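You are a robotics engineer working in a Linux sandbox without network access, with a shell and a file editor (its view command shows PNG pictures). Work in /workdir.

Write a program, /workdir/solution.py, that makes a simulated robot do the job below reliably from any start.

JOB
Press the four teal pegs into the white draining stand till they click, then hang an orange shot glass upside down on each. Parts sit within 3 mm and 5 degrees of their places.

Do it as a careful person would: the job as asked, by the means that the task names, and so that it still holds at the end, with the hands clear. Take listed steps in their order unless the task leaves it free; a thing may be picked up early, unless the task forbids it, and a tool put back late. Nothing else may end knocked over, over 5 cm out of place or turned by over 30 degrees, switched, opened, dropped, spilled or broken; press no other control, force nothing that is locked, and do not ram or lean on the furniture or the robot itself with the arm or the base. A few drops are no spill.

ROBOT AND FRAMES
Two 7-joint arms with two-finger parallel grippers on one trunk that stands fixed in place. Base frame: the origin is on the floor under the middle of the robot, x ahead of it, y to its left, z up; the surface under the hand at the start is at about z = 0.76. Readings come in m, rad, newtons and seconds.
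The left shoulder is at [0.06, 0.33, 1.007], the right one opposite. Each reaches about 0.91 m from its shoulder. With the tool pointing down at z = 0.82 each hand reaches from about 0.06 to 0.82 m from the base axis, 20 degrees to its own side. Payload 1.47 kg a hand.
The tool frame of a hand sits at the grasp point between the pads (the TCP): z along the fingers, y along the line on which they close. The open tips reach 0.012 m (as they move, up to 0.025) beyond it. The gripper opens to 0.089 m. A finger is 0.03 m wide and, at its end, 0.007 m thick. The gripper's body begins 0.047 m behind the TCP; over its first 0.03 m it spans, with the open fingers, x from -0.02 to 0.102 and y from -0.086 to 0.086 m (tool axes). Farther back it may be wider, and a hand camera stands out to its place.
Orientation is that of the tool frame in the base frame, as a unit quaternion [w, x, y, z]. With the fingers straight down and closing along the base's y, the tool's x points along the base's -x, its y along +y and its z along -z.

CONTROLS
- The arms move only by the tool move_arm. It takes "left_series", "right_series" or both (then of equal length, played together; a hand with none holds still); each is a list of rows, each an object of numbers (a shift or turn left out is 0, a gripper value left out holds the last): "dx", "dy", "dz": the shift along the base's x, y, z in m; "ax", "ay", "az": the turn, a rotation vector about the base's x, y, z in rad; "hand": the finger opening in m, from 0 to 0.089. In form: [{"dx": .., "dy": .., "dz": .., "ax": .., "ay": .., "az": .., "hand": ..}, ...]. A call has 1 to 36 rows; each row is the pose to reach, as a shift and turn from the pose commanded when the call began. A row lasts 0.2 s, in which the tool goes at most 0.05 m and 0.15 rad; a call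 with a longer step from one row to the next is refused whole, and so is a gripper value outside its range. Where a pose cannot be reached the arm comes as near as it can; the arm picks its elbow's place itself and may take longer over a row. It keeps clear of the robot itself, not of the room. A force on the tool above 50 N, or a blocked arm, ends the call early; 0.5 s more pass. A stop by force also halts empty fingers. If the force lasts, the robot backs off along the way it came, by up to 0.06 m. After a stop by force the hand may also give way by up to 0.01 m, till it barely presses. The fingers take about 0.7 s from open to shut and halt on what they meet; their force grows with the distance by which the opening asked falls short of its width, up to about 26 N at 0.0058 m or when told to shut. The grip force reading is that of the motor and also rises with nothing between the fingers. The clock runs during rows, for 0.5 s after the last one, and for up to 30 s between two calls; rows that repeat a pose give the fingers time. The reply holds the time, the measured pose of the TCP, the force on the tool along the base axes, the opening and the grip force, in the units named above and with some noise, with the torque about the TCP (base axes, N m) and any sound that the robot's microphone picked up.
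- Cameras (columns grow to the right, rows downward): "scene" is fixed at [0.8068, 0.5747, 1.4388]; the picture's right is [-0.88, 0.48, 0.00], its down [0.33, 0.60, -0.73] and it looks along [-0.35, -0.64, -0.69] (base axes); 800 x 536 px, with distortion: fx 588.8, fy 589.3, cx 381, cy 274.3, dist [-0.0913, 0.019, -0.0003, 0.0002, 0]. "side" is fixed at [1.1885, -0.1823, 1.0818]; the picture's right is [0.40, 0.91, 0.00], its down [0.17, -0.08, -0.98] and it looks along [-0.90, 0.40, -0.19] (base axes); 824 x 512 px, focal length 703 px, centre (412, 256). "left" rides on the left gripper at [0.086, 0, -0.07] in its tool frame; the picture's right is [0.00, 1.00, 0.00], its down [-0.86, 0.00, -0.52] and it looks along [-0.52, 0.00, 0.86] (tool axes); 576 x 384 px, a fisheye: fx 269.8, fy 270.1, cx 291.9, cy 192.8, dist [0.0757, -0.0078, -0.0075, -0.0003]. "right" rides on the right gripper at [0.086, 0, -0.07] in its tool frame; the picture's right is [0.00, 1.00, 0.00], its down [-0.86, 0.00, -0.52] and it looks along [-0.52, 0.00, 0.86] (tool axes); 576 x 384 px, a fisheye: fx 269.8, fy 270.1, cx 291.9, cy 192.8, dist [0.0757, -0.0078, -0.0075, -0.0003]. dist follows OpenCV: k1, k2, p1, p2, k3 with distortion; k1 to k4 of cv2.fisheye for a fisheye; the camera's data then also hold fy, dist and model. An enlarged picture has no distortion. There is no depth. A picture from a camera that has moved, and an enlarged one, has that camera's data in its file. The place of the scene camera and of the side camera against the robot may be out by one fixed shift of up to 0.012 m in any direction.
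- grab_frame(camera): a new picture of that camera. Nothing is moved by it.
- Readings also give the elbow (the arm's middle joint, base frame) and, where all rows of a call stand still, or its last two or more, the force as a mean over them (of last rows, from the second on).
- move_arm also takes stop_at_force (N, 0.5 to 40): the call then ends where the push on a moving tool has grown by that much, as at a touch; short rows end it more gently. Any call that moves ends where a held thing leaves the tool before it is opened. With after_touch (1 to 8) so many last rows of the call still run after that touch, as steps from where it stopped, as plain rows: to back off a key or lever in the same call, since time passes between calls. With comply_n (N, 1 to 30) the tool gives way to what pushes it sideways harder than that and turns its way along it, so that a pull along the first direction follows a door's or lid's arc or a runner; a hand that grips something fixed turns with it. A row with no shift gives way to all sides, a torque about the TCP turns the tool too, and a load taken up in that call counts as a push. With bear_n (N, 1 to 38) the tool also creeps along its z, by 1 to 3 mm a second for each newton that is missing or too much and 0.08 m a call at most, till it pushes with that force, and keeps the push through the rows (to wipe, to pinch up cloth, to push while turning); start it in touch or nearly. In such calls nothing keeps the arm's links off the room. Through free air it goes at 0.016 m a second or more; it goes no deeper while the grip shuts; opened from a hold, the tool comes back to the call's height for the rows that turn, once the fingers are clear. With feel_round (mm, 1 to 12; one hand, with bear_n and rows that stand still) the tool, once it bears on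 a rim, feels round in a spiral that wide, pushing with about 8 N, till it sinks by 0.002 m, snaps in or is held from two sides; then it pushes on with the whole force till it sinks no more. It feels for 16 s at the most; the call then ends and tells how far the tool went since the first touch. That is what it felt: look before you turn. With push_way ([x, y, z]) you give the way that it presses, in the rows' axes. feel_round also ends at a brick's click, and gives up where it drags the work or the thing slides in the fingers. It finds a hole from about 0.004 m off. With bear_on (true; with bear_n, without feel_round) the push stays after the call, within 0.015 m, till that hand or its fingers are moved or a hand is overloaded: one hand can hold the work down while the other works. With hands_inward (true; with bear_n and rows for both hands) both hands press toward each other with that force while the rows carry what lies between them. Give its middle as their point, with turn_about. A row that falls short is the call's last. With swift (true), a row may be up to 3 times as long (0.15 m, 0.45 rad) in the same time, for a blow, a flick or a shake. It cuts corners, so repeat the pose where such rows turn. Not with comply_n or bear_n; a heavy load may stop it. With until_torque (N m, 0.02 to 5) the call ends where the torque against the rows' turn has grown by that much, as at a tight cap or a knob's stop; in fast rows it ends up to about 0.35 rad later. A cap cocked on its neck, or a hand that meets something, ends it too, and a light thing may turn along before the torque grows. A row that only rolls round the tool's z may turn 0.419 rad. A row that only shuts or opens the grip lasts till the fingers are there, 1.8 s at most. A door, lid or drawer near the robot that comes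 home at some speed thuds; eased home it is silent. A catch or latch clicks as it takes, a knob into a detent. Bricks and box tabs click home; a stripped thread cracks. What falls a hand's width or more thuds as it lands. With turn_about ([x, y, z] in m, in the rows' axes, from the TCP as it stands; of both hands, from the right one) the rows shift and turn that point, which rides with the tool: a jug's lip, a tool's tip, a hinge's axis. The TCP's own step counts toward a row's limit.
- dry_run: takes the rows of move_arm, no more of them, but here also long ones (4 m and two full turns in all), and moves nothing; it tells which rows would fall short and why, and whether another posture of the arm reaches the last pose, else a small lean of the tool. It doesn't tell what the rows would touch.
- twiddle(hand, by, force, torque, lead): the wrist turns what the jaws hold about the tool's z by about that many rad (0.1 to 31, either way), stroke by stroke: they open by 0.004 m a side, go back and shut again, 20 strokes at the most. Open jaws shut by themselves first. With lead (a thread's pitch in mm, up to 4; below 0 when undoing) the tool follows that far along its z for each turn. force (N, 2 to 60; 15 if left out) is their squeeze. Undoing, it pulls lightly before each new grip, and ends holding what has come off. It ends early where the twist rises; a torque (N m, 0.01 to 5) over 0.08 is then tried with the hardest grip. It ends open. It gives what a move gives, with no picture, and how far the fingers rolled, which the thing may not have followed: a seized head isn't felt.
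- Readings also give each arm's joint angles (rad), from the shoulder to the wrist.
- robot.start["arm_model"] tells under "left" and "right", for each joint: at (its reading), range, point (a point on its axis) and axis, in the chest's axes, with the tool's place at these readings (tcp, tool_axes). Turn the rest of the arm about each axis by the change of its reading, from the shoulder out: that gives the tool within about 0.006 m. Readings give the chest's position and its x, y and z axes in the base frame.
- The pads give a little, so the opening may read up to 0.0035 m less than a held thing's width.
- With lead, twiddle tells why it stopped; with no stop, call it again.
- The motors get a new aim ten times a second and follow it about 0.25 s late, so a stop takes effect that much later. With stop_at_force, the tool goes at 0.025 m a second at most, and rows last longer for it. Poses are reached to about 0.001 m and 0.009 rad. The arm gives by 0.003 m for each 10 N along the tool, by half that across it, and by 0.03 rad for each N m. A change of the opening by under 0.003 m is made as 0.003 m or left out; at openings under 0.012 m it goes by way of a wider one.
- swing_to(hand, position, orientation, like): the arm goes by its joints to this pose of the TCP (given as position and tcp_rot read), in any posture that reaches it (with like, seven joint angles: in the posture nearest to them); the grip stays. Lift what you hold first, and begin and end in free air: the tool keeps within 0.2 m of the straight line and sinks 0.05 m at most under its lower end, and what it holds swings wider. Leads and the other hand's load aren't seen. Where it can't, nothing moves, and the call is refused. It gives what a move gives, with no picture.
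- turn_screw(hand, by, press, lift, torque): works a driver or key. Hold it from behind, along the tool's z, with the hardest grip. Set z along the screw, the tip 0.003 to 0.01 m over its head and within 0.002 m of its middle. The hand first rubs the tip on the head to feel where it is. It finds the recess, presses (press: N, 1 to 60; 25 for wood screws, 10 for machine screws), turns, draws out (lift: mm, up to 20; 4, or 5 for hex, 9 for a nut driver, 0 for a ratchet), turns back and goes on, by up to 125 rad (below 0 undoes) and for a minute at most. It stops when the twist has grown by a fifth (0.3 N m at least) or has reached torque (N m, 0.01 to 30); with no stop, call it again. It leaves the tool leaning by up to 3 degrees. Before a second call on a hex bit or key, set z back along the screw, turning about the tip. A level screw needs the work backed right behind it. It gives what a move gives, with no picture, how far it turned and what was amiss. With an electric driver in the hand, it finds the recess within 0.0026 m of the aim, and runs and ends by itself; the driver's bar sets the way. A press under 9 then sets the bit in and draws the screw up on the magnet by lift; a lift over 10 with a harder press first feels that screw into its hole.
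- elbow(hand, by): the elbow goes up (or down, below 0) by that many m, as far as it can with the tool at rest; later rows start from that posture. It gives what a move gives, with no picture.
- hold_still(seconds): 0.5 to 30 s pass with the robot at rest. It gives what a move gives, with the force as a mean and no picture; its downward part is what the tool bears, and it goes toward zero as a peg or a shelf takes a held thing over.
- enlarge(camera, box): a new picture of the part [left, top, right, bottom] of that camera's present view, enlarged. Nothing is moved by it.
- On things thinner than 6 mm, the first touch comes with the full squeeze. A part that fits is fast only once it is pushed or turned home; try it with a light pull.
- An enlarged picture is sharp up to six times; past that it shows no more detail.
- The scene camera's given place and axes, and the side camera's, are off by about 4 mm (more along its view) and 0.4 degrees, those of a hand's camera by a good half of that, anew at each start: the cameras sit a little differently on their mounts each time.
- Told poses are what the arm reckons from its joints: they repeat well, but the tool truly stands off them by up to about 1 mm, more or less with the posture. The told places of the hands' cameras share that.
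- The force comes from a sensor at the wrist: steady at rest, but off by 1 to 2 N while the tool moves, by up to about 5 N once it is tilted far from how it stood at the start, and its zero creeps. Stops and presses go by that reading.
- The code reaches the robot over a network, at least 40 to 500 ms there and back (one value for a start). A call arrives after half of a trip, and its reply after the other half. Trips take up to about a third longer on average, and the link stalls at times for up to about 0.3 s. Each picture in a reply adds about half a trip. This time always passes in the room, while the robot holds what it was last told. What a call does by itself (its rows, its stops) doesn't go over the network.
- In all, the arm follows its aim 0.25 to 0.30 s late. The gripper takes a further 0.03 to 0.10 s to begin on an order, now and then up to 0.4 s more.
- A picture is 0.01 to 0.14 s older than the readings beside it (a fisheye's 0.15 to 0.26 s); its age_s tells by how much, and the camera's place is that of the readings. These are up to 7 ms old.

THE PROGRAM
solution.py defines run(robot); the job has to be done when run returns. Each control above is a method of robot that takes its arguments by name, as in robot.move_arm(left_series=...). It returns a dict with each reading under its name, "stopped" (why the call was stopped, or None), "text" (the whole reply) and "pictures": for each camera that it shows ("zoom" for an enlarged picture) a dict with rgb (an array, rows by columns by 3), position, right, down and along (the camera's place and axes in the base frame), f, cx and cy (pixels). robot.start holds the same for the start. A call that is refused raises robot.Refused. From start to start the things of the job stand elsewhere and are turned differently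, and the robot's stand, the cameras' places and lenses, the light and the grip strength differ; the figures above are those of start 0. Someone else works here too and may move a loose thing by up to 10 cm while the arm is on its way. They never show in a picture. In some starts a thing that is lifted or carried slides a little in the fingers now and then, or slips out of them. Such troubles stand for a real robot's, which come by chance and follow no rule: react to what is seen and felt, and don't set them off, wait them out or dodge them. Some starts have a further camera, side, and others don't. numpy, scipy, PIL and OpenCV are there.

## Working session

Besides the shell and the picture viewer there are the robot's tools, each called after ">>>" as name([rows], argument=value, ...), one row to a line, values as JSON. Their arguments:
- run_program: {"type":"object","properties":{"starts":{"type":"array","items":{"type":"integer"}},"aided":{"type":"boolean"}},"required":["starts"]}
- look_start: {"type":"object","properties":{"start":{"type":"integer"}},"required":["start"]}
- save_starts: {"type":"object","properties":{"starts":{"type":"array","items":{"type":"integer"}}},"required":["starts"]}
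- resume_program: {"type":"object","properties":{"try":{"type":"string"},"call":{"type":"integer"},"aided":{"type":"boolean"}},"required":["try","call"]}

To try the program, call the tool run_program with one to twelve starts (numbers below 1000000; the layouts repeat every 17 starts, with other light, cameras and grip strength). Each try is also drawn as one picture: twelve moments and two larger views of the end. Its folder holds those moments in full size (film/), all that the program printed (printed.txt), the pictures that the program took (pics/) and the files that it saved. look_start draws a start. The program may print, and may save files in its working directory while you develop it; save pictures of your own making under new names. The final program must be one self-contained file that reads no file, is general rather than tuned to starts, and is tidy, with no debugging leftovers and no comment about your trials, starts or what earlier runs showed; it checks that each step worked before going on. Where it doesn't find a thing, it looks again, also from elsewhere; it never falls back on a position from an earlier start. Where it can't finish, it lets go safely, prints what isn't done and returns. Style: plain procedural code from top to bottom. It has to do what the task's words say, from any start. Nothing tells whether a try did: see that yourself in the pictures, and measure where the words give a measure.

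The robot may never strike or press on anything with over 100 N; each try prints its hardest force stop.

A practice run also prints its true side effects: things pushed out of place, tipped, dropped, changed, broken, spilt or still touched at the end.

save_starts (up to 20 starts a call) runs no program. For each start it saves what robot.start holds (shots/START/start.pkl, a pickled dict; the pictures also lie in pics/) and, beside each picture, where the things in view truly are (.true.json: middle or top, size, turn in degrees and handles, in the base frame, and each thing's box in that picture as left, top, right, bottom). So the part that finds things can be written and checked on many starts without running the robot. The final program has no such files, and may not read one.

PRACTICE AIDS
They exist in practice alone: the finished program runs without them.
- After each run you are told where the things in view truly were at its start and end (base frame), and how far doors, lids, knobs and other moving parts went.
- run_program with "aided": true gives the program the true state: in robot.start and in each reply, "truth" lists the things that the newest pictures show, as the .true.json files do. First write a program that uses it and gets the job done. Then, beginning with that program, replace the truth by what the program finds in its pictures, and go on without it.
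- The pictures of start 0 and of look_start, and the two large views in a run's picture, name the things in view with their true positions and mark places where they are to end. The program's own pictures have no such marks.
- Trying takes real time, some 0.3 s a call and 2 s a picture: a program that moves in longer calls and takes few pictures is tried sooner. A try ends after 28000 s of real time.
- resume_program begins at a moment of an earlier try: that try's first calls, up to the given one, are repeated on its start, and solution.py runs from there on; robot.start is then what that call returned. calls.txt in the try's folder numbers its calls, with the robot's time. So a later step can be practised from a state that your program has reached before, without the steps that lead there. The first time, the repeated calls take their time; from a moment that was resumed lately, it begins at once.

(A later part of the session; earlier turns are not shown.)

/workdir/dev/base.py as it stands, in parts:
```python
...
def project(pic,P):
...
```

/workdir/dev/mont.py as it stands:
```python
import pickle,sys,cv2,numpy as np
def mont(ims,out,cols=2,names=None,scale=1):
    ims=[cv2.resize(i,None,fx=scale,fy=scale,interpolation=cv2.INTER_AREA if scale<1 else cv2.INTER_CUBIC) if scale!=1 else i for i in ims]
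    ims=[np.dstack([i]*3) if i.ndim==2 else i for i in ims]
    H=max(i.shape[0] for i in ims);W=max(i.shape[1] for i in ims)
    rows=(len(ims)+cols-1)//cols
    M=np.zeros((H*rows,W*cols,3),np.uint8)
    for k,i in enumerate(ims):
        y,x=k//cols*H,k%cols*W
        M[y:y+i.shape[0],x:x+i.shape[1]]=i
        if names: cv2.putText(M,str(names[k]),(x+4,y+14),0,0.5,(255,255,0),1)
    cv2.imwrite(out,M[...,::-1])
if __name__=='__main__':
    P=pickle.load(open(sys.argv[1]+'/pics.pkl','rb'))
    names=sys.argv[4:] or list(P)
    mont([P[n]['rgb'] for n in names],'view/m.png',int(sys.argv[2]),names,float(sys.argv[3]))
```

>>> run_program(starts=[0,1,2,3,4,5,6,7,8], aided=true)

```text
start 0: the program ran to its end; ended at 26 s after 27 calls; force stops 0; side effects: none; picture: runs/006_start0/film.png
truly, at the start (base frame, m): orange shot glass middle [0.482, 0.243, 0.781], turned 80.0 degrees; orange shot glass middle [0.503, 0.169, 0.781], turned -94.0 degrees; orange shot glass middle [0.595, 0.042, 0.801], turned -90.0 degrees; orange shot glass middle [0.595, -0.034, 0.801], turned -90.0 degrees; teal peg middle [0.692, 0.24, 0.777], turned 41.0 degrees; teal peg middle [0.669, 0.118, 0.811], turned -90.0 degrees; teal peg middle [0.669, 0.042, 0.811], turned -90.0 degrees; teal peg middle [0.669, -0.034, 0.811], turned -90.0 degrees; kitchen scale tare button middle [0.594, 0.445, 0.779], slid to -0.0 (shut 0.0, open 0.002)
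truly, at the end (base frame, m): orange shot glass middle [0.482, 0.243, 0.781], turned 80.0 degrees; orange shot glass middle [0.503, 0.169, 0.781], turned -94.0 degrees; orange shot glass middle [0.595, 0.042, 0.801], turned -90.0 degrees; orange shot glass middle [0.595, -0.034, 0.801], turned -90.0 degrees; teal peg middle [0.692, 0.24, 0.777], turned 41.0 degrees; teal peg middle [0.669, 0.118, 0.811], turned -90.0 degrees; teal peg middle [0.669, 0.042, 0.811], turned -90.0 degrees; teal peg middle [0.669, -0.034, 0.811], turned -90.0 degrees; grey work board middle [0.69, 0.08, 0.771], turned -90.0 degrees; white draining stand middle [0.765, 0.08, 0.779], turned -90.0 degrees; kitchen scale tare button middle [0.594, 0.445, 0.779], slid to -0.0 (shut 0.0, open 0.002); measuring jug middle [0.91, -0.05, 0.832], turned -100.0 degrees; wooden glass rack middle [0.66, 0.01, 0.609], turned -90.0 degrees; kitchen scale middle [0.68, 0.5, 0.769], turned -90.0 degrees; round tray middle [0.71, -0.38, 0.772], turned -90.0 degrees
truly, parts that move: kitchen scale tare button slides from 0 (shut) to 2 (open) mm: -0 at the start, -0 to -0 on the way, -0 at the end; spare carton front wall turns from 0 (shut) to 90 (open) degrees: -0 at the start, -0 to -0 on the way, -0 at the end; spare carton top flap turns from 0 (shut) to 100 (open) degrees: -0 at the start, -0 to -0 on the way, -0 at the end; spare carton lid turns from 0 (shut) to 100 (open) degrees: -0 at the start, -0 to -0 on the way, -0 at the end
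0.765 0.08000000000000002
swing left [0.4173 0.25   0.9957] err [-0.6363  0.2    -0.605 ] [0.1104 0.1481 0.0306] None t 6.8 [0.545, -0.775, -0.262, 2.77, -0.562, 0.675, 0.672]
swing right [0.4173 0.03   0.9957] err [ 0.0637 -0.3     0.495 ] [-0.2822 -0.1034  0.1597] None t 21.3 [-0.169, -0.22, 1.045, 2.224, -0.351, 0.714, 1.124]

start 1: the program ran to its end; ended at 31 s after 27 calls; force stops 0; side effects: none; picture: runs/006_start1/film.png
truly, at the start (base frame, m): orange shot glass middle [0.613, 0.155, 0.781], turned 179.0 degrees; orange shot glass middle [0.561, -0.027, 0.801], turned -105.0 degrees; orange shot glass middle [0.595, -0.108, 0.801], turned -90.0 degrees; orange shot glass middle [0.595, -0.184, 0.801], turned -90.0 degrees; teal peg middle [0.669, 0.044, 0.811], turned -90.0 degrees; teal peg middle [0.669, -0.032, 0.811], turned -90.0 degrees; teal peg middle [0.669, -0.108, 0.811], turned -90.0 degrees; teal peg middle [0.669, -0.184, 0.811], turned -90.0 degrees; kitchen scale tare button middle [0.594, 0.295, 0.779], slid to -0.0 (shut 0.0, open 0.002); kitchen scale middle [0.68, 0.35, 0.769], turned -90.0 degrees
truly, at the end (base frame, m): orange shot glass middle [0.613, 0.155, 0.781], turned 179.0 degrees; orange shot glass middle [0.561, -0.027, 0.801], turned -105.0 degrees; orange shot glass middle [0.595, -0.108, 0.801], turned -90.0 degrees; orange shot glass middle [0.595, -0.184, 0.801], turned -90.0 degrees; teal peg middle [0.669, 0.044, 0.811], turned -90.0 degrees; teal peg middle [0.669, -0.032, 0.811], turned -90.0 degrees; teal peg middle [0.669, -0.108, 0.811], turned -90.0 degrees; teal peg middle [0.669, -0.184, 0.811], turned -90.0 degrees; grey work board middle [0.69, -0.07, 0.771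], turned -90.0 degrees; white draining stand middle [0.765, -0.07, 0.779], turned -90.0 degrees; measuring jug middle [0.91, -0.2, 0.832], turned -100.0 degrees; kitchen scale tare button middle [0.594, 0.295, 0.779], slid to -0.0 (shut 0.0, open 0.002); wooden glass rack middle [0.66, -0.14, 0.609], turned -90.0 degrees; kitchen scale middle [0.68, 0.35, 0.769], turned -90.0 degrees; round tray middle [0.71, -0.53, 0.772], turned -90.0 degrees; microfibre cloth middle [0.68, 0.571, 0.766], its own corners [[0.574, 0.629, 0.763], [0.575, 0.624, 0.769], [0.776, 0.637, 0.769], [0.775, 0.641, 0.763]], 52% lying open
truly, parts that move: kitchen scale tare button slides from 0 (shut) to 2 (open) mm: -0 at the start, -0 to -0 on the way, -0 at the end; spare carton front wall turns from 0 (shut) to 90 (open) degrees: -0 at the start, -0 to -0 on the way, -0 at the end; spare carton top flap turns from 0 (shut) to 100 (open) degrees: -0 at the start, -0 to -0 on the way, -0 at the end; spare carton lid turns from 0 (shut) to 100 (open) degrees: -0 at the start, -0 to -0 on the way, -0 at the end
0.765 -0.07
swing left [0.4173 0.1    0.9957] err [-0.5363 -0.1     0.095 ] [-0.0612  0.0376  0.2208] None t 6.8 [0.035, -0.553, 0.623, 2.571, -0.014, 0.592, 0.67]
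swing right [ 0.4173 -0.12    0.9957] err [ 0.2637  0.1    -0.105 ] [0.0798 0.1481 0.141 ] None t 25.4 [0.047, -0.588, 0.569, 2.609, 0.016, 0.586, 0.595]

start 2: the program ran to its end; ended at 23 s after 27 calls; force stops 0; side effects: none; picture: runs/006_start2/film.png
truly, at the start (base frame, m): orange shot glass middle [0.606, 0.209, 0.781], turned -178.0 degrees; orange shot glass middle [0.566, 0.027, 0.801], turned 131.0 degrees; orange shot glass middle [0.595, -0.058, 0.801], turned -90.0 degrees; orange shot glass middle [0.595, -0.134, 0.801], turned -90.0 degrees; teal peg middle [0.682, 0.2, 0.772], turned 117.0 degrees; teal peg middle [0.669, 0.018, 0.811], turned -90.0 degrees; teal peg middle [0.669, -0.058, 0.811], turned -90.0 degrees; teal peg middle [0.669, -0.134, 0.811], turned -90.0 degrees; kitchen scale tare button middle [0.594, 0.345, 0.779], slid to -0.0 (shut 0.0, open 0.002); grey work board middle [0.69, -0.02, 0.771], turned -90.0 degrees; white draining stand middle [0.765, -0.02, 0.779], turned -90.0 degrees; kitchen scale middle [0.68, 0.4, 0.769], turned -90.0 degrees
truly, at the end (base frame, m): orange shot glass middle [0.606, 0.209, 0.781], turned -178.0 degrees; orange shot glass middle [0.566, 0.027, 0.801], turned 131.0 degrees; orange shot glass middle [0.595, -0.058, 0.801], turned -90.0 degrees; orange shot glass middle [0.595, -0.134, 0.801], turned -90.0 degrees; teal peg middle [0.682, 0.2, 0.772], turned 117.0 degrees; teal peg middle [0.669, 0.018, 0.811], turned -90.0 degrees; teal peg middle [0.669, -0.058, 0.811], turned -90.0 degrees; teal peg middle [0.669, -0.134, 0.811], turned -90.0 degrees; grey work board middle [0.69, -0.02, 0.771], turned -90.0 degrees; white draining stand middle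 [0.765, -0.02, 0.779], turned -90.0 degrees; kitchen scale tare button middle [0.594, 0.345, 0.779], slid to -0.0 (shut 0.0, open 0.002); measuring jug middle [0.91, -0.15, 0.832], turned -100.0 degrees; kitchen scale middle [0.68, 0.4, 0.769], turned -90.0 degrees; wooden glass rack middle [0.66, -0.09, 0.609], turned -90.0 degrees; round tray middle [0.71, -0.48, 0.772], turned -90.0 degrees
truly, parts that move: kitchen scale tare button slides from 0 (shut) to 2 (open) mm: -0 at the start, -0 to -0 on the way, -0 at the end; spare carton front wall turns from 0 (shut) to 90 (open) degrees: -0 at the start, -0 to -0 on the way, -0 at the end; spare carton top flap turns from 0 (shut) to 100 (open) degrees: -0 at the start, -0 to -0 on the way, -0 at the end; spare carton lid turns from 0 (shut) to 100 (open) degrees: -0 at the start, -0 to -0 on the way, -0 at the end
0.765 -0.020000000000000018
swing left [0.4173 0.15   0.9957] err [-0.6363  0.3    -0.405 ] [-0.141   0.0376  0.0798] None t 6.3 [0.141, -0.621, 0.414, 2.669, -0.059, 0.579, 0.586]
swing right [ 0.4173 -0.07    0.9957] err [-0.5363 -0.1    -0.105 ] [ 0.0613  0.2585 -0.2209] None t 20.1 [0.009, -0.49, 0.702, 2.499, -0.059, 0.611, 0.759]

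start 3: the program ran to its end; ended at 30 s after 27 calls; force stops 0; side effects: none; picture: runs/006_start3/film.png
truly, at the start (base frame, m): orange shot glass middle [0.545, 0.044, 0.801], turned -90.0 degrees; orange shot glass middle [0.545, -0.032, 0.801], turned -90.0 degrees; orange shot glass middle [0.545, -0.108, 0.801], turned -90.0 degrees; orange shot glass middle [0.545, -0.184, 0.801], turned -90.0 degrees; teal peg middle [0.664, 0.135, 0.772], turned 10.0 degrees; teal peg middle [0.65, -0.057, 0.781], turned 96.0 degrees; teal peg middle [0.619, -0.108, 0.811], turned -90.0 degrees; teal peg middle [0.619, -0.184, 0.811], turned -90.0 degrees; kitchen scale tare button middle [0.544, 0.295, 0.779], slid to -0.0 (shut 0.0, open 0.002); grey work board middle [0.64, -0.07, 0.771], turned -90.0 degrees; kitchen scale middle [0.63, 0.35, 0.769], turned -90.0 degrees; white draining stand middle [0.715, -0.07, 0.779], turned -90.0 degrees
truly, at the end (base frame, m): orange shot glass middle [0.545, 0.044, 0.801], turned -90.0 degrees; orange shot glass middle [0.545, -0.032, 0.801], turned -90.0 degrees; orange shot glass middle [0.545, -0.108, 0.801], turned -90.0 degrees; orange shot glass middle [0.545, -0.184, 0.801], turned -90.0 degrees; teal peg middle [0.664, 0.135, 0.772], turned 10.0 degrees; teal peg middle [0.65, -0.057, 0.781], turned 96.0 degrees; teal peg middle [0.619, -0.108, 0.811], turned -90.0 degrees; teal peg middle [0.619, -0.184, 0.811], turned -90.0 degrees; grey work board middle [0.64, -0.07, 0.771], turned -90.0 degrees; white draining stand middle [0.715, -0.07, 0.779], turned -90.0 degrees; kitchen scale tare button middle [0.544, 0.295, 0.779], slid to -0.0 (shut 0.0, open 0.002); measuring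 jug middle [0.86, -0.2, 0.832], turned -100.0 degrees; kitchen scale middle [0.63, 0.35, 0.769], turned -90.0 degrees; wooden glass rack middle [0.61, -0.14, 0.609], turned -90.0 degrees; microfibre cloth middle [0.63, 0.571, 0.766], its own corners [[0.524, 0.629, 0.763], [0.525, 0.624, 0.769], [0.726, 0.637, 0.769], [0.725, 0.641, 0.763]], 52% lying open; round tray middle [0.66, -0.53, 0.772], turned -90.0 degrees
truly, parts that move: kitchen scale tare button slides from 0 (shut) to 2 (open) mm: -0 at the start, -0 to -0 on the way, -0 at the end; spare carton front wall turns from 0 (shut) to 90 (open) degrees: -0 at the start, -0 to -0 on the way, -0 at the end; spare carton top flap turns from 0 (shut) to 100 (open) degrees: -0 at the start, -0 to -0 on the way, -0 at the end; spare carton lid turns from 0 (shut) to 100 (open) degrees: -0 at the start, -0 to -0 on the way, -0 at the end
0.7150000000000001 -0.07
swing left [0.3673 0.1    0.9957] err [-0.3363  0.3    -0.305 ] [-0.0798  0.1481 -0.141 ] None t 7.3 [0.119, -0.737, 0.642, 2.662, 0.115, 0.679, 0.641]
swing right [ 0.3673 -0.12    0.9957] err [ 0.5637  0.9    -0.505 ] [ 0.0306 -0.2139 -0.1104] None t 24.9 [0.262, -0.726, 0.471, 2.704, -0.052, 0.674, 0.73]

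start 4: the program ran to its end; ended at 23 s after 27 calls; force stops 0; side effects: none; picture: runs/006_start4/film.png
truly, at the start (base frame, m): orange shot glass middle [0.53, 0.125, 0.801], turned -2.0 degrees; orange shot glass middle [0.545, 0.018, 0.801], turned -90.0 degrees; orange shot glass middle [0.545, -0.058, 0.801], turned -90.0 degrees; orange shot glass middle [0.545, -0.134, 0.801], turned -90.0 degrees; teal peg middle [0.619, 0.094, 0.811], turned -90.0 degrees; teal peg middle [0.635, 0.176, 0.772], turned 105.0 degrees; teal peg middle [0.619, -0.058, 0.811], turned -90.0 degrees; teal peg middle [0.619, -0.134, 0.811], turned -90.0 degrees; grey work board middle [0.64, -0.02, 0.771], turned -90.0 degrees; kitchen scale tare button middle [0.544, 0.345, 0.779], slid to -0.0 (shut 0.0, open 0.002); white draining stand middle [0.715, -0.02, 0.779], turned -90.0 degrees
truly, at the end (base frame, m): orange shot glass middle [0.53, 0.125, 0.801], turned -2.0 degrees; orange shot glass middle [0.545, 0.018, 0.801], turned -90.0 degrees; orange shot glass middle [0.545, -0.058, 0.801], turned -90.0 degrees; orange shot glass middle [0.545, -0.134, 0.801], turned -90.0 degrees; teal peg middle [0.619, 0.094, 0.811], turned -90.0 degrees; teal peg middle [0.635, 0.176, 0.772], turned 105.0 degrees; teal peg middle [0.619, -0.058, 0.811], turned -90.0 degrees; teal peg middle [0.619, -0.134, 0.811], turned -90.0 degrees; grey work board middle [0.64, -0.02, 0.771], turned -90.0 degrees; white draining stand middle [0.715, -0.02, 0.779], turned -90.0 degrees; kitchen scale tare button middle [0.544, 0.345, 0.779], slid to -0.0 (shut 0.0, open 0.002); measuring jug middle [0.86, -0.15, 0.832], turned -100.0 degrees; kitchen scale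 middle [0.63, 0.4, 0.769], turned -90.0 degrees; wooden glass rack middle [0.61, -0.09, 0.609], turned -90.0 degrees; round tray middle [0.66, -0.48, 0.772], turned -90.0 degrees; microfibre cloth middle [0.63, 0.621, 0.766], its own corners [[0.524, 0.679, 0.763], [0.525, 0.674, 0.769], [0.726, 0.687, 0.769], [0.725, 0.691, 0.763]], 52% lying open
truly, parts that move: kitchen scale tare button slides from 0 (shut) to 2 (open) mm: -0 at the start, -0 to -0 on the way, -0 at the end; spare carton front wall turns from 0 (shut) to 90 (open) degrees: -0 at the start, -0 to -0 on the way, -0 at the end; spare carton top flap turns from 0 (shut) to 100 (open) degrees: -0 at the start, -0 to -0 on the way, -0 at the end
0.7150000000000001 -0.020000000000000018
swing left [0.3673 0.15   0.9957] err [-0.0363  0.2    -0.305 ] [ 0.0306  0.1481 -0.1104] None t 6.4 [0.37, -0.775, 0.291, 2.761, -0.161, 0.693, 0.728]
swing right [ 0.3673 -0.07    0.9957] err [-0.1363  0.2    -0.205 ] [ 0.1411  0.2585 -0.0798] None t 19.4 [0.077, -0.672, 0.733, 2.59, 0.099, 0.681, 0.716]

start 5: the program ran to its end; ended at 25 s after 27 calls; force stops 0; side effects: none; picture: runs/006_start5/film.png
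truly, at the start (base frame, m): orange shot glass middle [0.507, 0.171, 0.801], turned 153.0 degrees; orange shot glass middle [0.524, 0.085, 0.801], turned -169.0 degrees; orange shot glass middle [0.545, -0.008, 0.801], turned -90.0 degrees; orange shot glass middle [0.545, -0.084, 0.801], turned -90.0 degrees; teal peg middle [0.617, 0.175, 0.781], turned 170.0 degrees; teal peg middle [0.619, 0.068, 0.811], turned -90.0 degrees; teal peg middle [0.619, -0.008, 0.811], turned -90.0 degrees; teal peg middle [0.619, -0.084, 0.811], turned -90.0 degrees; kitchen scale tare button middle [0.544, 0.395, 0.779], slid to -0.0 (shut 0.0, open 0.002); grey work board middle [0.64, 0.03, 0.771], turned -90.0 degrees
truly, at the end (base frame, m): orange shot glass middle [0.507, 0.171, 0.801], turned 153.0 degrees; orange shot glass middle [0.524, 0.085, 0.801], turned -169.0 degrees; orange shot glass middle [0.545, -0.008, 0.801], turned -90.0 degrees; orange shot glass middle [0.545, -0.084, 0.801], turned -90.0 degrees; teal peg middle [0.617, 0.175, 0.781], turned 170.0 degrees; teal peg middle [0.619, 0.068, 0.811], turned -90.0 degrees; teal peg middle [0.619, -0.008, 0.811], turned -90.0 degrees; teal peg middle [0.619, -0.084, 0.811], turned -90.0 degrees; grey work board middle [0.64, 0.03, 0.771], turned -90.0 degrees; white draining stand middle [0.715, 0.03, 0.779], turned -90.0 degrees; kitchen scale tare button middle [0.544, 0.395, 0.779], slid to -0.0 (shut 0.0, open 0.002); measuring jug middle [0.86, -0.1, 0.832], turned -100.0 degrees; kitchen scale middle [0.63, 0.45, 0.769], turned -90.0 degrees; wooden glass rack middle [0.61, -0.04, 0.609], turned -90.0 degrees; round tray middle [0.66, -0.43, 0.772], turned -90.0 degrees
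truly, parts that move: kitchen scale tare button slides from 0 (shut) to 2 (open) mm: -0 at the start, -0 to -0 on the way, -0 at the end; spare carton front wall turns from 0 (shut) to 90 (open) degrees: -0 at the start, -0 to -0 on the way, -0 at the end; spare carton top flap turns from 0 (shut) to 100 (open) degrees: -0 at the start, -0 to -0 on the way, -0 at the end
0.7150000000000001 0.030000000000000027
swing left [0.3673 0.2    0.9957] err [-0.2363  0.1     0.495 ] [-0.0306 -0.1034  0.1105] None t 7.4 [0.527, -0.885, 0.005, 2.833, -0.389, 0.752, 0.759]
swing right [ 0.3673 -0.02    0.9957] err [-0.2363  0.3    -0.505 ] [-0.2209 -0.1034 -0.0613] None t 21.8 [-0.037, -0.581, 0.913, 2.461, 0.063, 0.693, 0.833]

start 6: the program ran to its end; ended at 22 s after 27 calls; force stops 0; side effects: none; picture: runs/006_start6/film.png
truly, at the start (base frame, m): orange shot glass middle [0.581, 0.061, 0.801], turned 159.0 degrees; orange shot glass middle [0.595, -0.032, 0.801], turned -90.0 degrees; orange shot glass middle [0.595, -0.108, 0.801], turned -90.0 degrees; orange shot glass middle [0.595, -0.184, 0.801], turned -90.0 degrees; teal peg middle [0.669, 0.044, 0.811], turned -90.0 degrees; teal peg middle [0.669, -0.032, 0.811], turned -90.0 degrees; teal peg middle [0.669, -0.108, 0.811], turned -90.0 degrees; teal peg middle [0.669, -0.184, 0.811], turned -90.0 degrees; kitchen scale tare button middle [0.594, 0.295, 0.779], slid to -0.0 (shut 0.0, open 0.002); kitchen scale middle [0.68, 0.35, 0.769], turned -90.0 degrees; grey work board middle [0.69, -0.07, 0.771], turned -90.0 degrees
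truly, at the end (base frame, m): orange shot glass middle [0.581, 0.061, 0.801], turned 159.0 degrees; orange shot glass middle [0.595, -0.032, 0.801], turned -90.0 degrees; orange shot glass middle [0.595, -0.108, 0.801], turned -90.0 degrees; orange shot glass middle [0.595, -0.184, 0.801], turned -90.0 degrees; teal peg middle [0.669, 0.044, 0.811], turned -90.0 degrees; teal peg middle [0.669, -0.032, 0.811], turned -90.0 degrees; teal peg middle [0.669, -0.108, 0.811], turned -90.0 degrees; teal peg middle [0.669, -0.184, 0.811], turned -90.0 degrees; grey work board middle [0.69, -0.07, 0.771], turned -90.0 degrees; white draining stand middle [0.765, -0.07, 0.779], turned -90.0 degrees; measuring jug middle [0.91, -0.2, 0.832], turned -100.0 degrees; kitchen scale tare button middle [0.594, 0.295, 0.779], slid to -0.0 (shut 0.0, open 0.002); wooden glass rack middle [0.66, -0.14, 0.609], turned -90.0 degrees; kitchen scale middle [0.68, 0.35, 0.769], turned -90.0 degrees; round tray middle [0.71, -0.53, 0.772], turned -90.0 degrees; microfibre cloth middle [0.68, 0.571, 0.766], its own corners [[0.574, 0.629, 0.763], [0.575, 0.624, 0.769], [0.776, 0.637, 0.769], [0.775, 0.641, 0.763]], 52% lying open
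truly, parts that move: kitchen scale tare button slides from 0 (shut) to 2 (open) mm: -0 at the start, -0 to -0 on the way, -0 at the end; spare carton front wall turns from 0 (shut) to 90 (open) degrees: -0 at the start, -0 to -0 on the way, -0 at the end; spare carton top flap turns from 0 (shut) to 100 (open) degrees: -0 at the start, -0 to -0 on the way, -0 at the end; spare carton lid turns from 0 (shut) to 100 (open) degrees: -0 at the start, -0 to -0 on the way, -0 at the end
0.765 -0.07
swing left [0.4173 0.1    0.9957] err [-0.0363  0.3    -0.205 ] [-0.0306  0.0376  0.1104] None t 6.0 [0.052, -0.546, 0.604, 2.569, -0.035, 0.592, 0.681]
swing right [ 0.4173 -0.12    0.9957] err [ 0.0637  0.     -0.305 ] [ 0.0613 -0.1034 -0.2209] None t 19.1 [0.038, -0.593, 0.581, 2.611, 0.019, 0.585, 0.6]

start 7: the program ran to its end; ended at 22 s after 27 calls; force stops 0; side effects: none; picture: runs/006_start7/film.png
truly, at the start (base frame, m): orange shot glass middle [0.545, 0.094, 0.801], turned -90.0 degrees; orange shot glass middle [0.509, 0.019, 0.801], turned 140.0 degrees; orange shot glass middle [0.545, -0.058, 0.801], turned -90.0 degrees; orange shot glass middle [0.545, -0.134, 0.801], turned -90.0 degrees; teal peg middle [0.619, 0.094, 0.811], turned -90.0 degrees; teal peg middle [0.619, 0.018, 0.811], turned -90.0 degrees; teal peg middle [0.619, -0.058, 0.811], turned -90.0 degrees; teal peg middle [0.619, -0.134, 0.811], turned -90.0 degrees; kitchen scale tare button middle [0.544, 0.345, 0.779], slid to -0.0 (shut 0.0, open 0.002); kitchen scale middle [0.63, 0.4, 0.769], turned -90.0 degrees; grey work board middle [0.64, -0.02, 0.771], turned -90.0 degrees
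truly, at the end (base frame, m): orange shot glass middle [0.545, 0.094, 0.801], turned -90.0 degrees; orange shot glass middle [0.509, 0.019, 0.801], turned 140.0 degrees; orange shot glass middle [0.545, -0.058, 0.801], turned -90.0 degrees; orange shot glass middle [0.545, -0.134, 0.801], turned -90.0 degrees; teal peg middle [0.619, 0.094, 0.811], turned -90.0 degrees; teal peg middle [0.619, 0.018, 0.811], turned -90.0 degrees; teal peg middle [0.619, -0.058, 0.811], turned -90.0 degrees; teal peg middle [0.619, -0.134, 0.811], turned -90.0 degrees; grey work board middle [0.64, -0.02, 0.771], turned -90.0 degrees; white draining stand middle [0.715, -0.02, 0.779], turned -90.0 degrees; kitchen scale tare button middle [0.544, 0.345, 0.779], slid to -0.0 (shut 0.0, open 0.002); measuring jug middle [0.86, -0.15, 0.832], turned -100.0 degrees; kitchen scale middle [0.63, 0.4, 0.769], turned -90.0 degrees; wooden glass rack middle [0.61, -0.09, 0.609], turned -90.0 degrees; round tray middle [0.66, -0.48, 0.772], turned -90.0 degrees; microfibre cloth middle [0.63, 0.621, 0.766], its own corners [[0.524, 0.679, 0.763], [0.525, 0.674, 0.769], [0.726, 0.687, 0.769], [0.725, 0.691, 0.763]], 52% lying open
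truly, parts that move: kitchen scale tare button slides from 0 (shut) to 2 (open) mm: -0 at the start, -0 to -0 on the way, -0 at the end; spare carton front wall turns from 0 (shut) to 90 (open) degrees: -0 at the start, -0 to -0 on the way, -0 at the end; spare carton top flap turns from 0 (shut) to 100 (open) degrees: -0 at the start, -0 to -0 on the way, -0 at the end
0.7150000000000001 -0.020000000000000018
swing left [0.3673 0.15   0.9957] err [-0.3363 -0.1    -0.405 ] [-0.141   0.1481  0.0798] None t 6.3 [0.4, -0.768, 0.265, 2.759, -0.195, 0.696, 0.759]
swing right [ 0.3673 -0.07    0.9957] err [ 0.0637  0.3    -0.305 ] [-0.1105  0.2585 -0.0306] None t 18.9 [0.07, -0.674, 0.74, 2.587, 0.101, 0.686, 0.714]

start 8: the program ran to its end; ended at 31 s after 27 calls; force stops 0; side effects: none; picture: runs/006_start8/film.png
truly, at the start (base frame, m): orange shot glass middle [0.574, 0.18, 0.801], turned 16.0 degrees; orange shot glass middle [0.556, 0.098, 0.801], turned 149.0 degrees; orange shot glass middle [0.595, -0.008, 0.801], turned -90.0 degrees; orange shot glass middle [0.595, -0.084, 0.801], turned -90.0 degrees; teal peg middle [0.669, 0.144, 0.811], turned -90.0 degrees; teal peg middle [0.669, 0.068, 0.811], turned -90.0 degrees; teal peg middle [0.669, -0.008, 0.811], turned -90.0 degrees; teal peg middle [0.669, -0.084, 0.811], turned -90.0 degrees; grey work board middle [0.69, 0.03, 0.771], turned -90.0 degrees; kitchen scale tare button middle [0.594, 0.395, 0.779], slid to -0.0 (shut 0.0, open 0.002); white draining stand middle [0.765, 0.03, 0.779], turned -90.0 degrees
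truly, at the end (base frame, m): orange shot glass middle [0.574, 0.18, 0.801], turned 16.0 degrees; orange shot glass middle [0.556, 0.098, 0.801], turned 149.0 degrees; orange shot glass middle [0.595, -0.008, 0.801], turned -90.0 degrees; orange shot glass middle [0.595, -0.084, 0.801], turned -90.0 degrees; teal peg middle [0.669, 0.144, 0.811], turned -90.0 degrees; teal peg middle [0.669, 0.068, 0.811], turned -90.0 degrees; teal peg middle [0.669, -0.008, 0.811], turned -90.0 degrees; teal peg middle [0.669, -0.084, 0.811], turned -90.0 degrees; grey work board middle [0.69, 0.03, 0.771], turned -90.0 degrees; white draining stand middle [0.765, 0.03, 0.779], turned -90.0 degrees; kitchen scale tare button middle [0.594, 0.395, 0.779], slid to -0.0 (shut 0.0, open 0.002); measuring jug middle [0.91, -0.1, 0.832], turned -100.0 degrees; wooden glass rack middle [0.66, -0.04, 0.609], turned -90.0 degrees; kitchen scale middle [0.68, 0.45, 0.769], turned -90.0 degrees; round tray middle [0.71, -0.43, 0.772], turned -90.0 degrees
truly, parts that move: kitchen scale tare button slides from 0 (shut) to 2 (open) mm: -0 at the start, -0 to -0 on the way, -0 at the end; spare carton front wall turns from 0 (shut) to 90 (open) degrees: -0 at the start, -0 to -0 on the way, -0 at the end; spare carton top flap turns from 0 (shut) to 100 (open) degrees: -0 at the start, -0 to -0 on the way, -0 at the end; spare carton lid turns from 0 (shut) to 100 (open) degrees: -0 at the start, -0 to -0 on the way, -0 at the end
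0.765 0.030000000000000027
swing left [0.4173 0.2    0.9957] err [-0.3363 -0.5    -0.205 ] [0.2208 0.1481 0.0612] None t 6.9 [0.447, -0.67, -0.016, 2.728, -0.4, 0.625, 0.703]
swing right [ 0.4173 -0.02    0.9957] err [ 0.0637 -0.4    -0.305 ] [0.1902 0.0376 0.1716] None t 24.8 [-0.075, -0.382, 0.864, 2.377, -0.155, 0.635, 0.915]
```

>>> run_program(starts=[10,12,13,14,15,16], aided=true)

```text
start 10: the program ran to its end; ended at 24 s after 27 calls; force stops 0; side effects: none; picture: runs/007_start10/film.png
truly, at the start (base frame, m): orange shot glass middle [0.499, 0.063, 0.781], turned 113.0 degrees; orange shot glass middle [0.595, 0.018, 0.801], turned -90.0 degrees; orange shot glass middle [0.595, -0.058, 0.801], turned -90.0 degrees; orange shot glass middle [0.595, -0.134, 0.801], turned -90.0 degrees; teal peg middle [0.652, 0.167, 0.772], turned 97.0 degrees; teal peg middle [0.669, 0.018, 0.811], turned -90.0 degrees; teal peg middle [0.669, -0.058, 0.811], turned -90.0 degrees; teal peg middle [0.669, -0.134, 0.811], turned -90.0 degrees; kitchen scale tare button middle [0.594, 0.345, 0.779], slid to -0.0 (shut 0.0, open 0.002); kitchen scale middle [0.68, 0.4, 0.769], turned -90.0 degrees; grey work board middle [0.69, -0.02, 0.771], turned -90.0 degrees
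truly, at the end (base frame, m): orange shot glass middle [0.499, 0.063, 0.781], turned 113.0 degrees; orange shot glass middle [0.595, 0.018, 0.801], turned -90.0 degrees; orange shot glass middle [0.595, -0.058, 0.801], turned -90.0 degrees; orange shot glass middle [0.595, -0.134, 0.801], turned -90.0 degrees; teal peg middle [0.652, 0.167, 0.772], turned 97.0 degrees; teal peg middle [0.669, 0.018, 0.811], turned -90.0 degrees; teal peg middle [0.669, -0.058, 0.811], turned -90.0 degrees; teal peg middle [0.669, -0.134, 0.811], turned -90.0 degrees; grey work board middle [0.69, -0.02, 0.771], turned -90.0 degrees; white draining stand middle [0.765, -0.02, 0.779], turned -90.0 degrees; kitchen scale tare button middle [0.594, 0.345, 0.779], slid to -0.0 (shut 0.0, open 0.002); measuring jug middle [0.91, -0.15, 0.832], turned -100.0 degrees; kitchen scale middle [0.68, 0.4, 0.769], turned -90.0 degrees; wooden glass rack middle [0.66, -0.09, 0.609], turned -90.0 degrees; round tray middle [0.71, -0.48, 0.772], turned -90.0 degrees
truly, parts that move: kitchen scale tare button slides from 0 (shut) to 2 (open) mm: -0 at the start, -0 to -0 on the way, -0 at the end; spare carton front wall turns from 0 (shut) to 90 (open) degrees: -0 at the start, -0 to -0 on the way, -0 at the end; spare carton top flap turns from 0 (shut) to 100 (open) degrees: -0 at the start, -0 to -0 on the way, -0 at the end; spare carton lid turns from 0 (shut) to 100 (open) degrees: -0 at the start, -0 to -0 on the way, -0 at the end
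0.765 -0.020000000000000018
swing left [0.4173 0.15   0.9957] err [-0.1363  0.2    -0.305 ] [-0.1902  0.1481 -0.1717] None t 6.7 [0.169, -0.613, 0.384, 2.667, -0.087, 0.581, 0.602]
swing right [ 0.4173 -0.07    0.9957] err [-0.0363 -0.1    -0.005 ] [-0.1717  0.1481  0.1902] None t 20.7 [0.042, -0.476, 0.67, 2.499, -0.099, 0.609, 0.784]

start 12: the program ran to its end; ended at 24 s after 27 calls; force stops 0; side effects: none; picture: runs/007_start12/film.png
truly, at the start (base frame, m): orange shot glass middle [0.448, 0.078, 0.781], turned 82.0 degrees; orange shot glass middle [0.545, 0.018, 0.801], turned -90.0 degrees; orange shot glass middle [0.545, -0.058, 0.801], turned -90.0 degrees; orange shot glass middle [0.545, -0.134, 0.801], turned -90.0 degrees; teal peg middle [0.665, 0.062, 0.79], turned -89.0 degrees; teal peg middle [0.661, 0.194, 0.772], turned 49.0 degrees; teal peg middle [0.619, -0.058, 0.811], turned -90.0 degrees; teal peg middle [0.619, -0.134, 0.811], turned -90.0 degrees; kitchen scale tare button middle [0.544, 0.345, 0.779], slid to -0.0 (shut 0.0, open 0.002); grey work board middle [0.64, -0.02, 0.771], turned -90.0 degrees; kitchen scale middle [0.63, 0.4, 0.769], turned -90.0 degrees; white draining stand middle [0.715, -0.02, 0.779], turned -90.0 degrees
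truly, at the end (base frame, m): orange shot glass middle [0.448, 0.078, 0.781], turned 82.0 degrees; orange shot glass middle [0.545, 0.018, 0.801], turned -90.0 degrees; orange shot glass middle [0.545, -0.058, 0.801], turned -90.0 degrees; orange shot glass middle [0.545, -0.134, 0.801], turned -90.0 degrees; teal peg middle [0.665, 0.062, 0.79], turned -89.0 degrees; teal peg middle [0.661, 0.194, 0.772], turned 49.0 degrees; teal peg middle [0.619, -0.058, 0.811], turned -90.0 degrees; teal peg middle [0.619, -0.134, 0.811], turned -90.0 degrees; grey work board middle [0.64, -0.02, 0.771], turned -90.0 degrees; white draining stand middle [0.715, -0.02, 0.779], turned -90.0 degrees; kitchen scale tare button middle [0.544, 0.345, 0.779], slid to -0.0 (shut 0.0, open 0.002); measuring jug middle [0.86, -0.15, 0.832], turned -100.0 degrees; kitchen scale middle [0.63, 0.4, 0.769], turned -90.0 degrees; wooden glass rack middle [0.61, -0.09, 0.609], turned -90.0 degrees; round tray middle [0.66, -0.48, 0.772], turned -90.0 degrees; microfibre cloth middle [0.63, 0.621, 0.766], its own corners [[0.524, 0.679, 0.763], [0.525, 0.674, 0.769], [0.726, 0.687, 0.769], [0.725, 0.691, 0.763]], 52% lying open
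truly, parts that move: kitchen scale tare button slides from 0 (shut) to 2 (open) mm: -0 at the start, -0 to -0 on the way, -0 at the end; spare carton front wall turns from 0 (shut) to 90 (open) degrees: -0 at the start, -0 to -0 on the way, -0 at the end; spare carton top flap turns from 0 (shut) to 100 (open) degrees: -0 at the start, -0 to -0 on the way, -0 at the end
0.7150000000000001 -0.020000000000000018
swing left [0.3673 0.15   0.9957] err [-0.1363  0.1    -0.605 ] [-0.1411 -0.1034  0.0798] None t 7.1 [0.379, -0.773, 0.286, 2.763, -0.175, 0.691, 0.744]
swing right [ 0.3673 -0.07    0.9957] err [ 0.5637  0.5    -0.205 ] [ 0.0306 -0.1034 -0.1105] None t 20.9 [0.072, -0.674, 0.738, 2.59, 0.098, 0.677, 0.719]

start 13: the program ran to its end; ended at 28 s after 27 calls; force stops 0; side effects: none; picture: runs/007_start13/film.png
truly, at the start (base frame, m): orange shot glass middle [0.585, 0.141, 0.801], turned 50.0 degrees; orange shot glass middle [0.447, 0.118, 0.781], turned -95.0 degrees; orange shot glass middle [0.545, 0.042, 0.801], turned -90.0 degrees; orange shot glass middle [0.545, -0.034, 0.801], turned -90.0 degrees; teal peg middle [0.611, 0.284, 0.772], turned -57.0 degrees; teal peg middle [0.661, 0.271, 0.772], turned -149.0 degrees; teal peg middle [0.619, 0.042, 0.811], turned -90.0 degrees; teal peg middle [0.619, -0.034, 0.811], turned -90.0 degrees; kitchen scale tare button middle [0.544, 0.445, 0.779], slid to -0.0 (shut 0.0, open 0.002); grey work board middle [0.64, 0.08, 0.771], turned -90.0 degrees; kitchen scale middle [0.63, 0.5, 0.769], turned -90.0 degrees
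truly, at the end (base frame, m): orange shot glass middle [0.585, 0.141, 0.801], turned 50.0 degrees; orange shot glass middle [0.447, 0.118, 0.781], turned -95.0 degrees; orange shot glass middle [0.545, 0.042, 0.801], turned -90.0 degrees; orange shot glass middle [0.545, -0.034, 0.801], turned -90.0 degrees; teal peg middle [0.611, 0.284, 0.772], turned -57.0 degrees; teal peg middle [0.661, 0.271, 0.772], turned -149.0 degrees; teal peg middle [0.619, 0.042, 0.811], turned -90.0 degrees; teal peg middle [0.619, -0.034, 0.811], turned -90.0 degrees; grey work board middle [0.64, 0.08, 0.771], turned -90.0 degrees; white draining stand middle [0.715, 0.08, 0.779], turned -90.0 degrees; kitchen scale tare button middle [0.544, 0.445, 0.779], slid to -0.0 (shut 0.0, open 0.002); measuring jug middle [0.86, -0.05, 0.832], turned -100.0 degrees; kitchen scale middle [0.63, 0.5, 0.769], turned -90.0 degrees; wooden glass rack middle [0.61, 0.01, 0.609], turned -90.0 degrees; round tray middle [0.66, -0.38, 0.772], turned -90.0 degrees
truly, parts that move: kitchen scale tare button slides from 0 (shut) to 2 (open) mm: -0 at the start, -0 to -0 on the way, -0 at the end; spare carton front wall turns from 0 (shut) to 90 (open) degrees: -0 at the start, -0 to -0 on the way, -0 at the end; spare carton top flap turns from 0 (shut) to 100 (open) degrees: -0 at the start, -0 to -0 on the way, -0 at the end
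0.7150000000000001 0.08000000000000002
swing left [0.3673 0.25   0.9957] err [-0.5363  0.2     0.295 ] [ 0.0306 -0.2139 -0.1104] None t 6.8 [0.412, -1.009, -0.065, 2.897, -0.351, 0.764, 0.557]
swing right [0.3673 0.03   0.9957] err [-0.1363 -0.2    -0.205 ] [-0.0798  0.1481 -0.141 ] None t 23.5 [-0.079, -0.4, 1.025, 2.313, -0.147, 0.731, 1.059]

start 14: the program ran to its end; ended at 30 s after 27 calls; force stops 0; side effects: none; picture: runs/007_start14/film.png
truly, at the start (base frame, m): orange shot glass middle [0.54, 0.15, 0.781], turned -169.0 degrees; orange shot glass middle [0.595, -0.032, 0.801], turned -90.0 degrees; orange shot glass middle [0.595, -0.108, 0.801], turned -90.0 degrees; orange shot glass middle [0.595, -0.184, 0.801], turned -90.0 degrees; teal peg middle [0.694, 0.124, 0.772], turned 148.0 degrees; teal peg middle [0.682, 0.076, 0.781], turned 85.0 degrees; teal peg middle [0.669, -0.108, 0.811], turned -90.0 degrees; teal peg middle [0.669, -0.184, 0.811], turned -90.0 degrees; kitchen scale tare button middle [0.594, 0.295, 0.779], slid to -0.0 (shut 0.0, open 0.002); kitchen scale middle [0.68, 0.35, 0.769], turned -90.0 degrees; grey work board middle [0.69, -0.07, 0.771], turned -90.0 degrees
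truly, at the end (base frame, m): orange shot glass middle [0.54, 0.15, 0.781], turned -169.0 degrees; orange shot glass middle [0.595, -0.032, 0.801], turned -90.0 degrees; orange shot glass middle [0.595, -0.108, 0.801], turned -90.0 degrees; orange shot glass middle [0.595, -0.184, 0.801], turned -90.0 degrees; teal peg middle [0.694, 0.124, 0.772], turned 148.0 degrees; teal peg middle [0.682, 0.076, 0.781], turned 85.0 degrees; teal peg middle [0.669, -0.108, 0.811], turned -90.0 degrees; teal peg middle [0.669, -0.184, 0.811], turned -90.0 degrees; grey work board middle [0.69, -0.07, 0.771], turned -90.0 degrees; white draining stand middle [0.765, -0.07, 0.779], turned -90.0 degrees; measuring jug middle [0.91, -0.2, 0.832], turned -100.0 degrees; kitchen scale tare button middle [0.594, 0.295, 0.779], slid to -0.0 (shut 0.0, open 0.002); wooden glass rack middle [0.66, -0.14, 0.609], turned -90.0 degrees; kitchen scale middle [0.68, 0.35, 0.769], turned -90.0 degrees; round tray middle [0.71, -0.53, 0.772], turned -90.0 degrees; microfibre cloth middle [0.68, 0.571, 0.766], its own corners [[0.574, 0.629, 0.763], [0.575, 0.624, 0.769], [0.776, 0.637, 0.769], [0.775, 0.641, 0.763]], 52% lying open
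truly, parts that move: kitchen scale tare button slides from 0 (shut) to 2 (open) mm: -0 at the start, -0 to -0 on the way, -0 at the end; spare carton front wall turns from 0 (shut) to 90 (open) degrees: -0 at the start, -0 to -0 on the way, -0 at the end; spare carton top flap turns from 0 (shut) to 100 (open) degrees: -0 at the start, -0 to -0 on the way, -0 at the end
0.765 -0.07
swing left [0.4173 0.1    0.9957] err [-0.1363 -0.2    -0.105 ] [ 0.0306  0.1481 -0.1104] None t 6.7 [0.073, -0.538, 0.585, 2.567, -0.054, 0.595, 0.691]
swing right [ 0.4173 -0.12    0.9957] err [-0.1363 -0.1    -0.205 ] [0.2208 0.1481 0.0612] None t 24.2 [0.03, -0.595, 0.586, 2.609, 0.037, 0.588, 0.583]

start 15: the program ran to its end; ended at 24 s after 27 calls; force stops 0; side effects: none; picture: runs/007_start15/film.png
truly, at the start (base frame, m): orange shot glass middle [0.595, 0.044, 0.801], turned -90.0 degrees; orange shot glass middle [0.581, -0.041, 0.801], turned 158.0 degrees; orange shot glass middle [0.595, -0.108, 0.801], turned -90.0 degrees; orange shot glass middle [0.595, -0.184, 0.801], turned -90.0 degrees; teal peg middle [0.695, 0.075, 0.778], turned 41.0 degrees; teal peg middle [0.686, 0.131, 0.772], turned 41.0 degrees; teal peg middle [0.669, -0.108, 0.811], turned -90.0 degrees; teal peg middle [0.669, -0.184, 0.811], turned -90.0 degrees; kitchen scale tare button middle [0.594, 0.295, 0.779], slid to -0.0 (shut 0.0, open 0.002); grey work board middle [0.69, -0.07, 0.771], turned -90.0 degrees; kitchen scale middle [0.68, 0.35, 0.769], turned -90.0 degrees; white draining stand middle [0.765, -0.07, 0.779], turned -90.0 degrees
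truly, at the end (base frame, m): orange shot glass middle [0.595, 0.044, 0.801], turned -90.0 degrees; orange shot glass middle [0.581, -0.041, 0.801], turned 158.0 degrees; orange shot glass middle [0.595, -0.108, 0.801], turned -90.0 degrees; orange shot glass middle [0.595, -0.184, 0.801], turned -90.0 degrees; teal peg middle [0.695, 0.075, 0.778], turned 41.0 degrees; teal peg middle [0.686, 0.131, 0.772], turned 41.0 degrees; teal peg middle [0.669, -0.108, 0.811], turned -90.0 degrees; teal peg middle [0.669, -0.184, 0.811], turned -90.0 degrees; grey work board middle [0.69, -0.07, 0.771], turned -90.0 degrees; white draining stand middle [0.765, -0.07, 0.779], turned -90.0 degrees; measuring jug middle [0.91, -0.2, 0.832], turned -100.0 degrees; kitchen scale tare button middle [0.594, 0.295, 0.779], slid to -0.0 (shut 0.0, open 0.002); wooden glass rack middle [0.66, -0.14, 0.609], turned -90.0 degrees; kitchen scale middle [0.68, 0.35, 0.769], turned -90.0 degrees; round tray middle [0.71, -0.53, 0.772], turned -90.0 degrees; microfibre cloth middle [0.68, 0.571, 0.766], its own corners [[0.574, 0.629, 0.763], [0.575, 0.624, 0.769], [0.776, 0.637, 0.769], [0.775, 0.641, 0.763]], 52% lying open
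truly, parts that move: kitchen scale tare button slides from 0 (shut) to 2 (open) mm: -0 at the start, -0 to -0 on the way, -0 at the end; spare carton front wall turns from 0 (shut) to 90 (open) degrees: -0 at the start, -0 to -0 on the way, -0 at the end; spare carton top flap turns from 0 (shut) to 100 (open) degrees: -0 at the start, -0 to -0 on the way, -0 at the end; spare carton lid turns from 0 (shut) to 100 (open) degrees: -0 at the start, -0 to -0 on the way, -0 at the end; table carton lid turns from 0 (shut) to 100 (open) degrees: 11.6 at the start, 11.6 to 11.6 on the way, 11.6 at the end
0.765 -0.07
swing left [0.4173 0.1    0.9957] err [-0.1363  0.2    -0.305 ] [-0.0798 -0.1034 -0.1411] None t 6.0 [0.042, -0.552, 0.614, 2.573, -0.019, 0.586, 0.665]
swing right [ 0.4173 -0.12    0.9957] err [ 0.4637  0.4    -0.105 ] [-0.1902  0.1481 -0.1717] None t 20.6 [0.056, -0.583, 0.564, 2.606, -0.007, 0.592, 0.618]

start 16: the program ran to its end; ended at 28 s after 27 calls; force stops 0; side effects: none; picture: runs/007_start16/film.png
truly, at the start (base frame, m): orange shot glass middle [0.535, 0.112, 0.801], turned 93.0 degrees; orange shot glass middle [0.585, 0.035, 0.801], turned -179.0 degrees; orange shot glass middle [0.545, -0.058, 0.801], turned -90.0 degrees; orange shot glass middle [0.545, -0.134, 0.801], turned -90.0 degrees; teal peg middle [0.655, 0.047, 0.781], turned -1.0 degrees; teal peg middle [0.624, 0.192, 0.772], turned 127.0 degrees; teal peg middle [0.619, -0.058, 0.811], turned -90.0 degrees; teal peg middle [0.619, -0.134, 0.811], turned -90.0 degrees; kitchen scale tare button middle [0.544, 0.345, 0.779], slid to -0.0 (shut 0.0, open 0.002); grey work board middle [0.64, -0.02, 0.771], turned -90.0 degrees; kitchen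 scale middle [0.63, 0.4, 0.769], turned -90.0 degrees
truly, at the end (base frame, m): orange shot glass middle [0.535, 0.112, 0.801], turned 93.0 degrees; orange shot glass middle [0.585, 0.035, 0.801], turned -179.0 degrees; orange shot glass middle [0.545, -0.058, 0.801], turned -90.0 degrees; orange shot glass middle [0.545, -0.134, 0.801], turned -90.0 degrees; teal peg middle [0.655, 0.047, 0.781], turned -1.0 degrees; teal peg middle [0.624, 0.192, 0.772], turned 127.0 degrees; teal peg middle [0.619, -0.058, 0.811], turned -90.0 degrees; teal peg middle [0.619, -0.134, 0.811], turned -90.0 degrees; grey work board middle [0.64, -0.02, 0.771], turned -90.0 degrees; white draining stand middle [0.715, -0.02, 0.779], turned -90.0 degrees; kitchen scale tare button middle [0.544, 0.345, 0.779], slid to -0.0 (shut 0.0, open 0.002); measuring jug middle [0.86, -0.15, 0.832], turned -100.0 degrees; kitchen scale middle [0.63, 0.4, 0.769], turned -90.0 degrees; wooden glass rack middle [0.61, -0.09, 0.609], turned -90.0 degrees; round tray middle [0.66, -0.48, 0.772], turned -90.0 degrees; microfibre cloth middle [0.63, 0.621, 0.766], its own corners [[0.524, 0.679, 0.763], [0.525, 0.674, 0.769], [0.726, 0.687, 0.769], [0.725, 0.691, 0.763]], 52% lying open
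truly, parts that move: kitchen scale tare button slides from 0 (shut) to 2 (open) mm: -0 at the start, -0 to -0 on the way, -0 at the end; spare carton front wall turns from 0 (shut) to 90 (open) degrees: -0 at the start, -0 to -0 on the way, -0 at the end; spare carton top flap turns from 0 (shut) to 100 (open) degrees: -0 at the start, -0 to -0 on the way, -0 at the end
0.7150000000000001 -0.020000000000000018
swing left [0.3673 0.15   0.9957] err [-0.2363  0.2    -0.205 ] [ 0.0613 -0.1034 -0.2209] None t 6.5 [0.384, -0.773, 0.281, 2.763, -0.18, 0.693, 0.74]
swing right [ 0.3673 -0.07    0.9957] err [-0.3363 -0.2     0.295 ] [0.0186 0.1481 0.3619] None t 23.2 [0.086, -0.672, 0.724, 2.592, 0.091, 0.681, 0.716]
```

```bash
cd /workdir; df -h . | tail -1; cat > dev/data.py <<'E'
import glob,json
def survey(s):
    d=glob.glob(f'runs/00[67]_start{s}')[0]
    P=pickle.load(open(d+'/pics.pkl','rb'))
    tr={}
    for p in P.values():
        for t in p['truth']: tr[(t['name'],tuple(t['centre']))]=t
    return P,list(tr.values())
def axis_of(t):
    # own z axis of the thing; for lying things sign unknown
    return t['tilt'],t['yaw']
exec(open('dev/mont.py').read().split("if __name__")[0])
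E
cat > dev/t3.py <<'E'
exec(open('dev/base.py').read()); exec(open('dev/data.py').read())
ims=[];names=[]
for s in(0,1,2,10,12,13,14):
    P,tr=survey(s)
    for t in tr:
        if t['name']=='orange shot glass' and t['tilt']>45:
            c=np.array(t['centre']); g=np.arange(-100,100)*0.0005
            X=np.stack(np.broadcast_arrays(c[0]-g[:,None],c[1]-g[None,:],0.781),-1)
            k=0
            for n,p in P.items():
                if '_' not in n: continue
                uv=project(p,X).astype('f4'); u,v=uv[100,100]
                if 40<u<536 and 40<v<536 and k<7:
                    ims.append(cv2.remap(p['rgb'],uv[...,0],uv[...,1],cv2.INTER_CUBIC)); names.append(f'{s} {n}'); k+=1
            while k<7: ims.append(np.zeros((200,200,3),'u1')); names.append(''); k+=1
mont(ims,'view/m.png',7,names)
E
python3 dev/t3.py
```

```text
/dev/vda        252G  2.0G   80G   3% /
```

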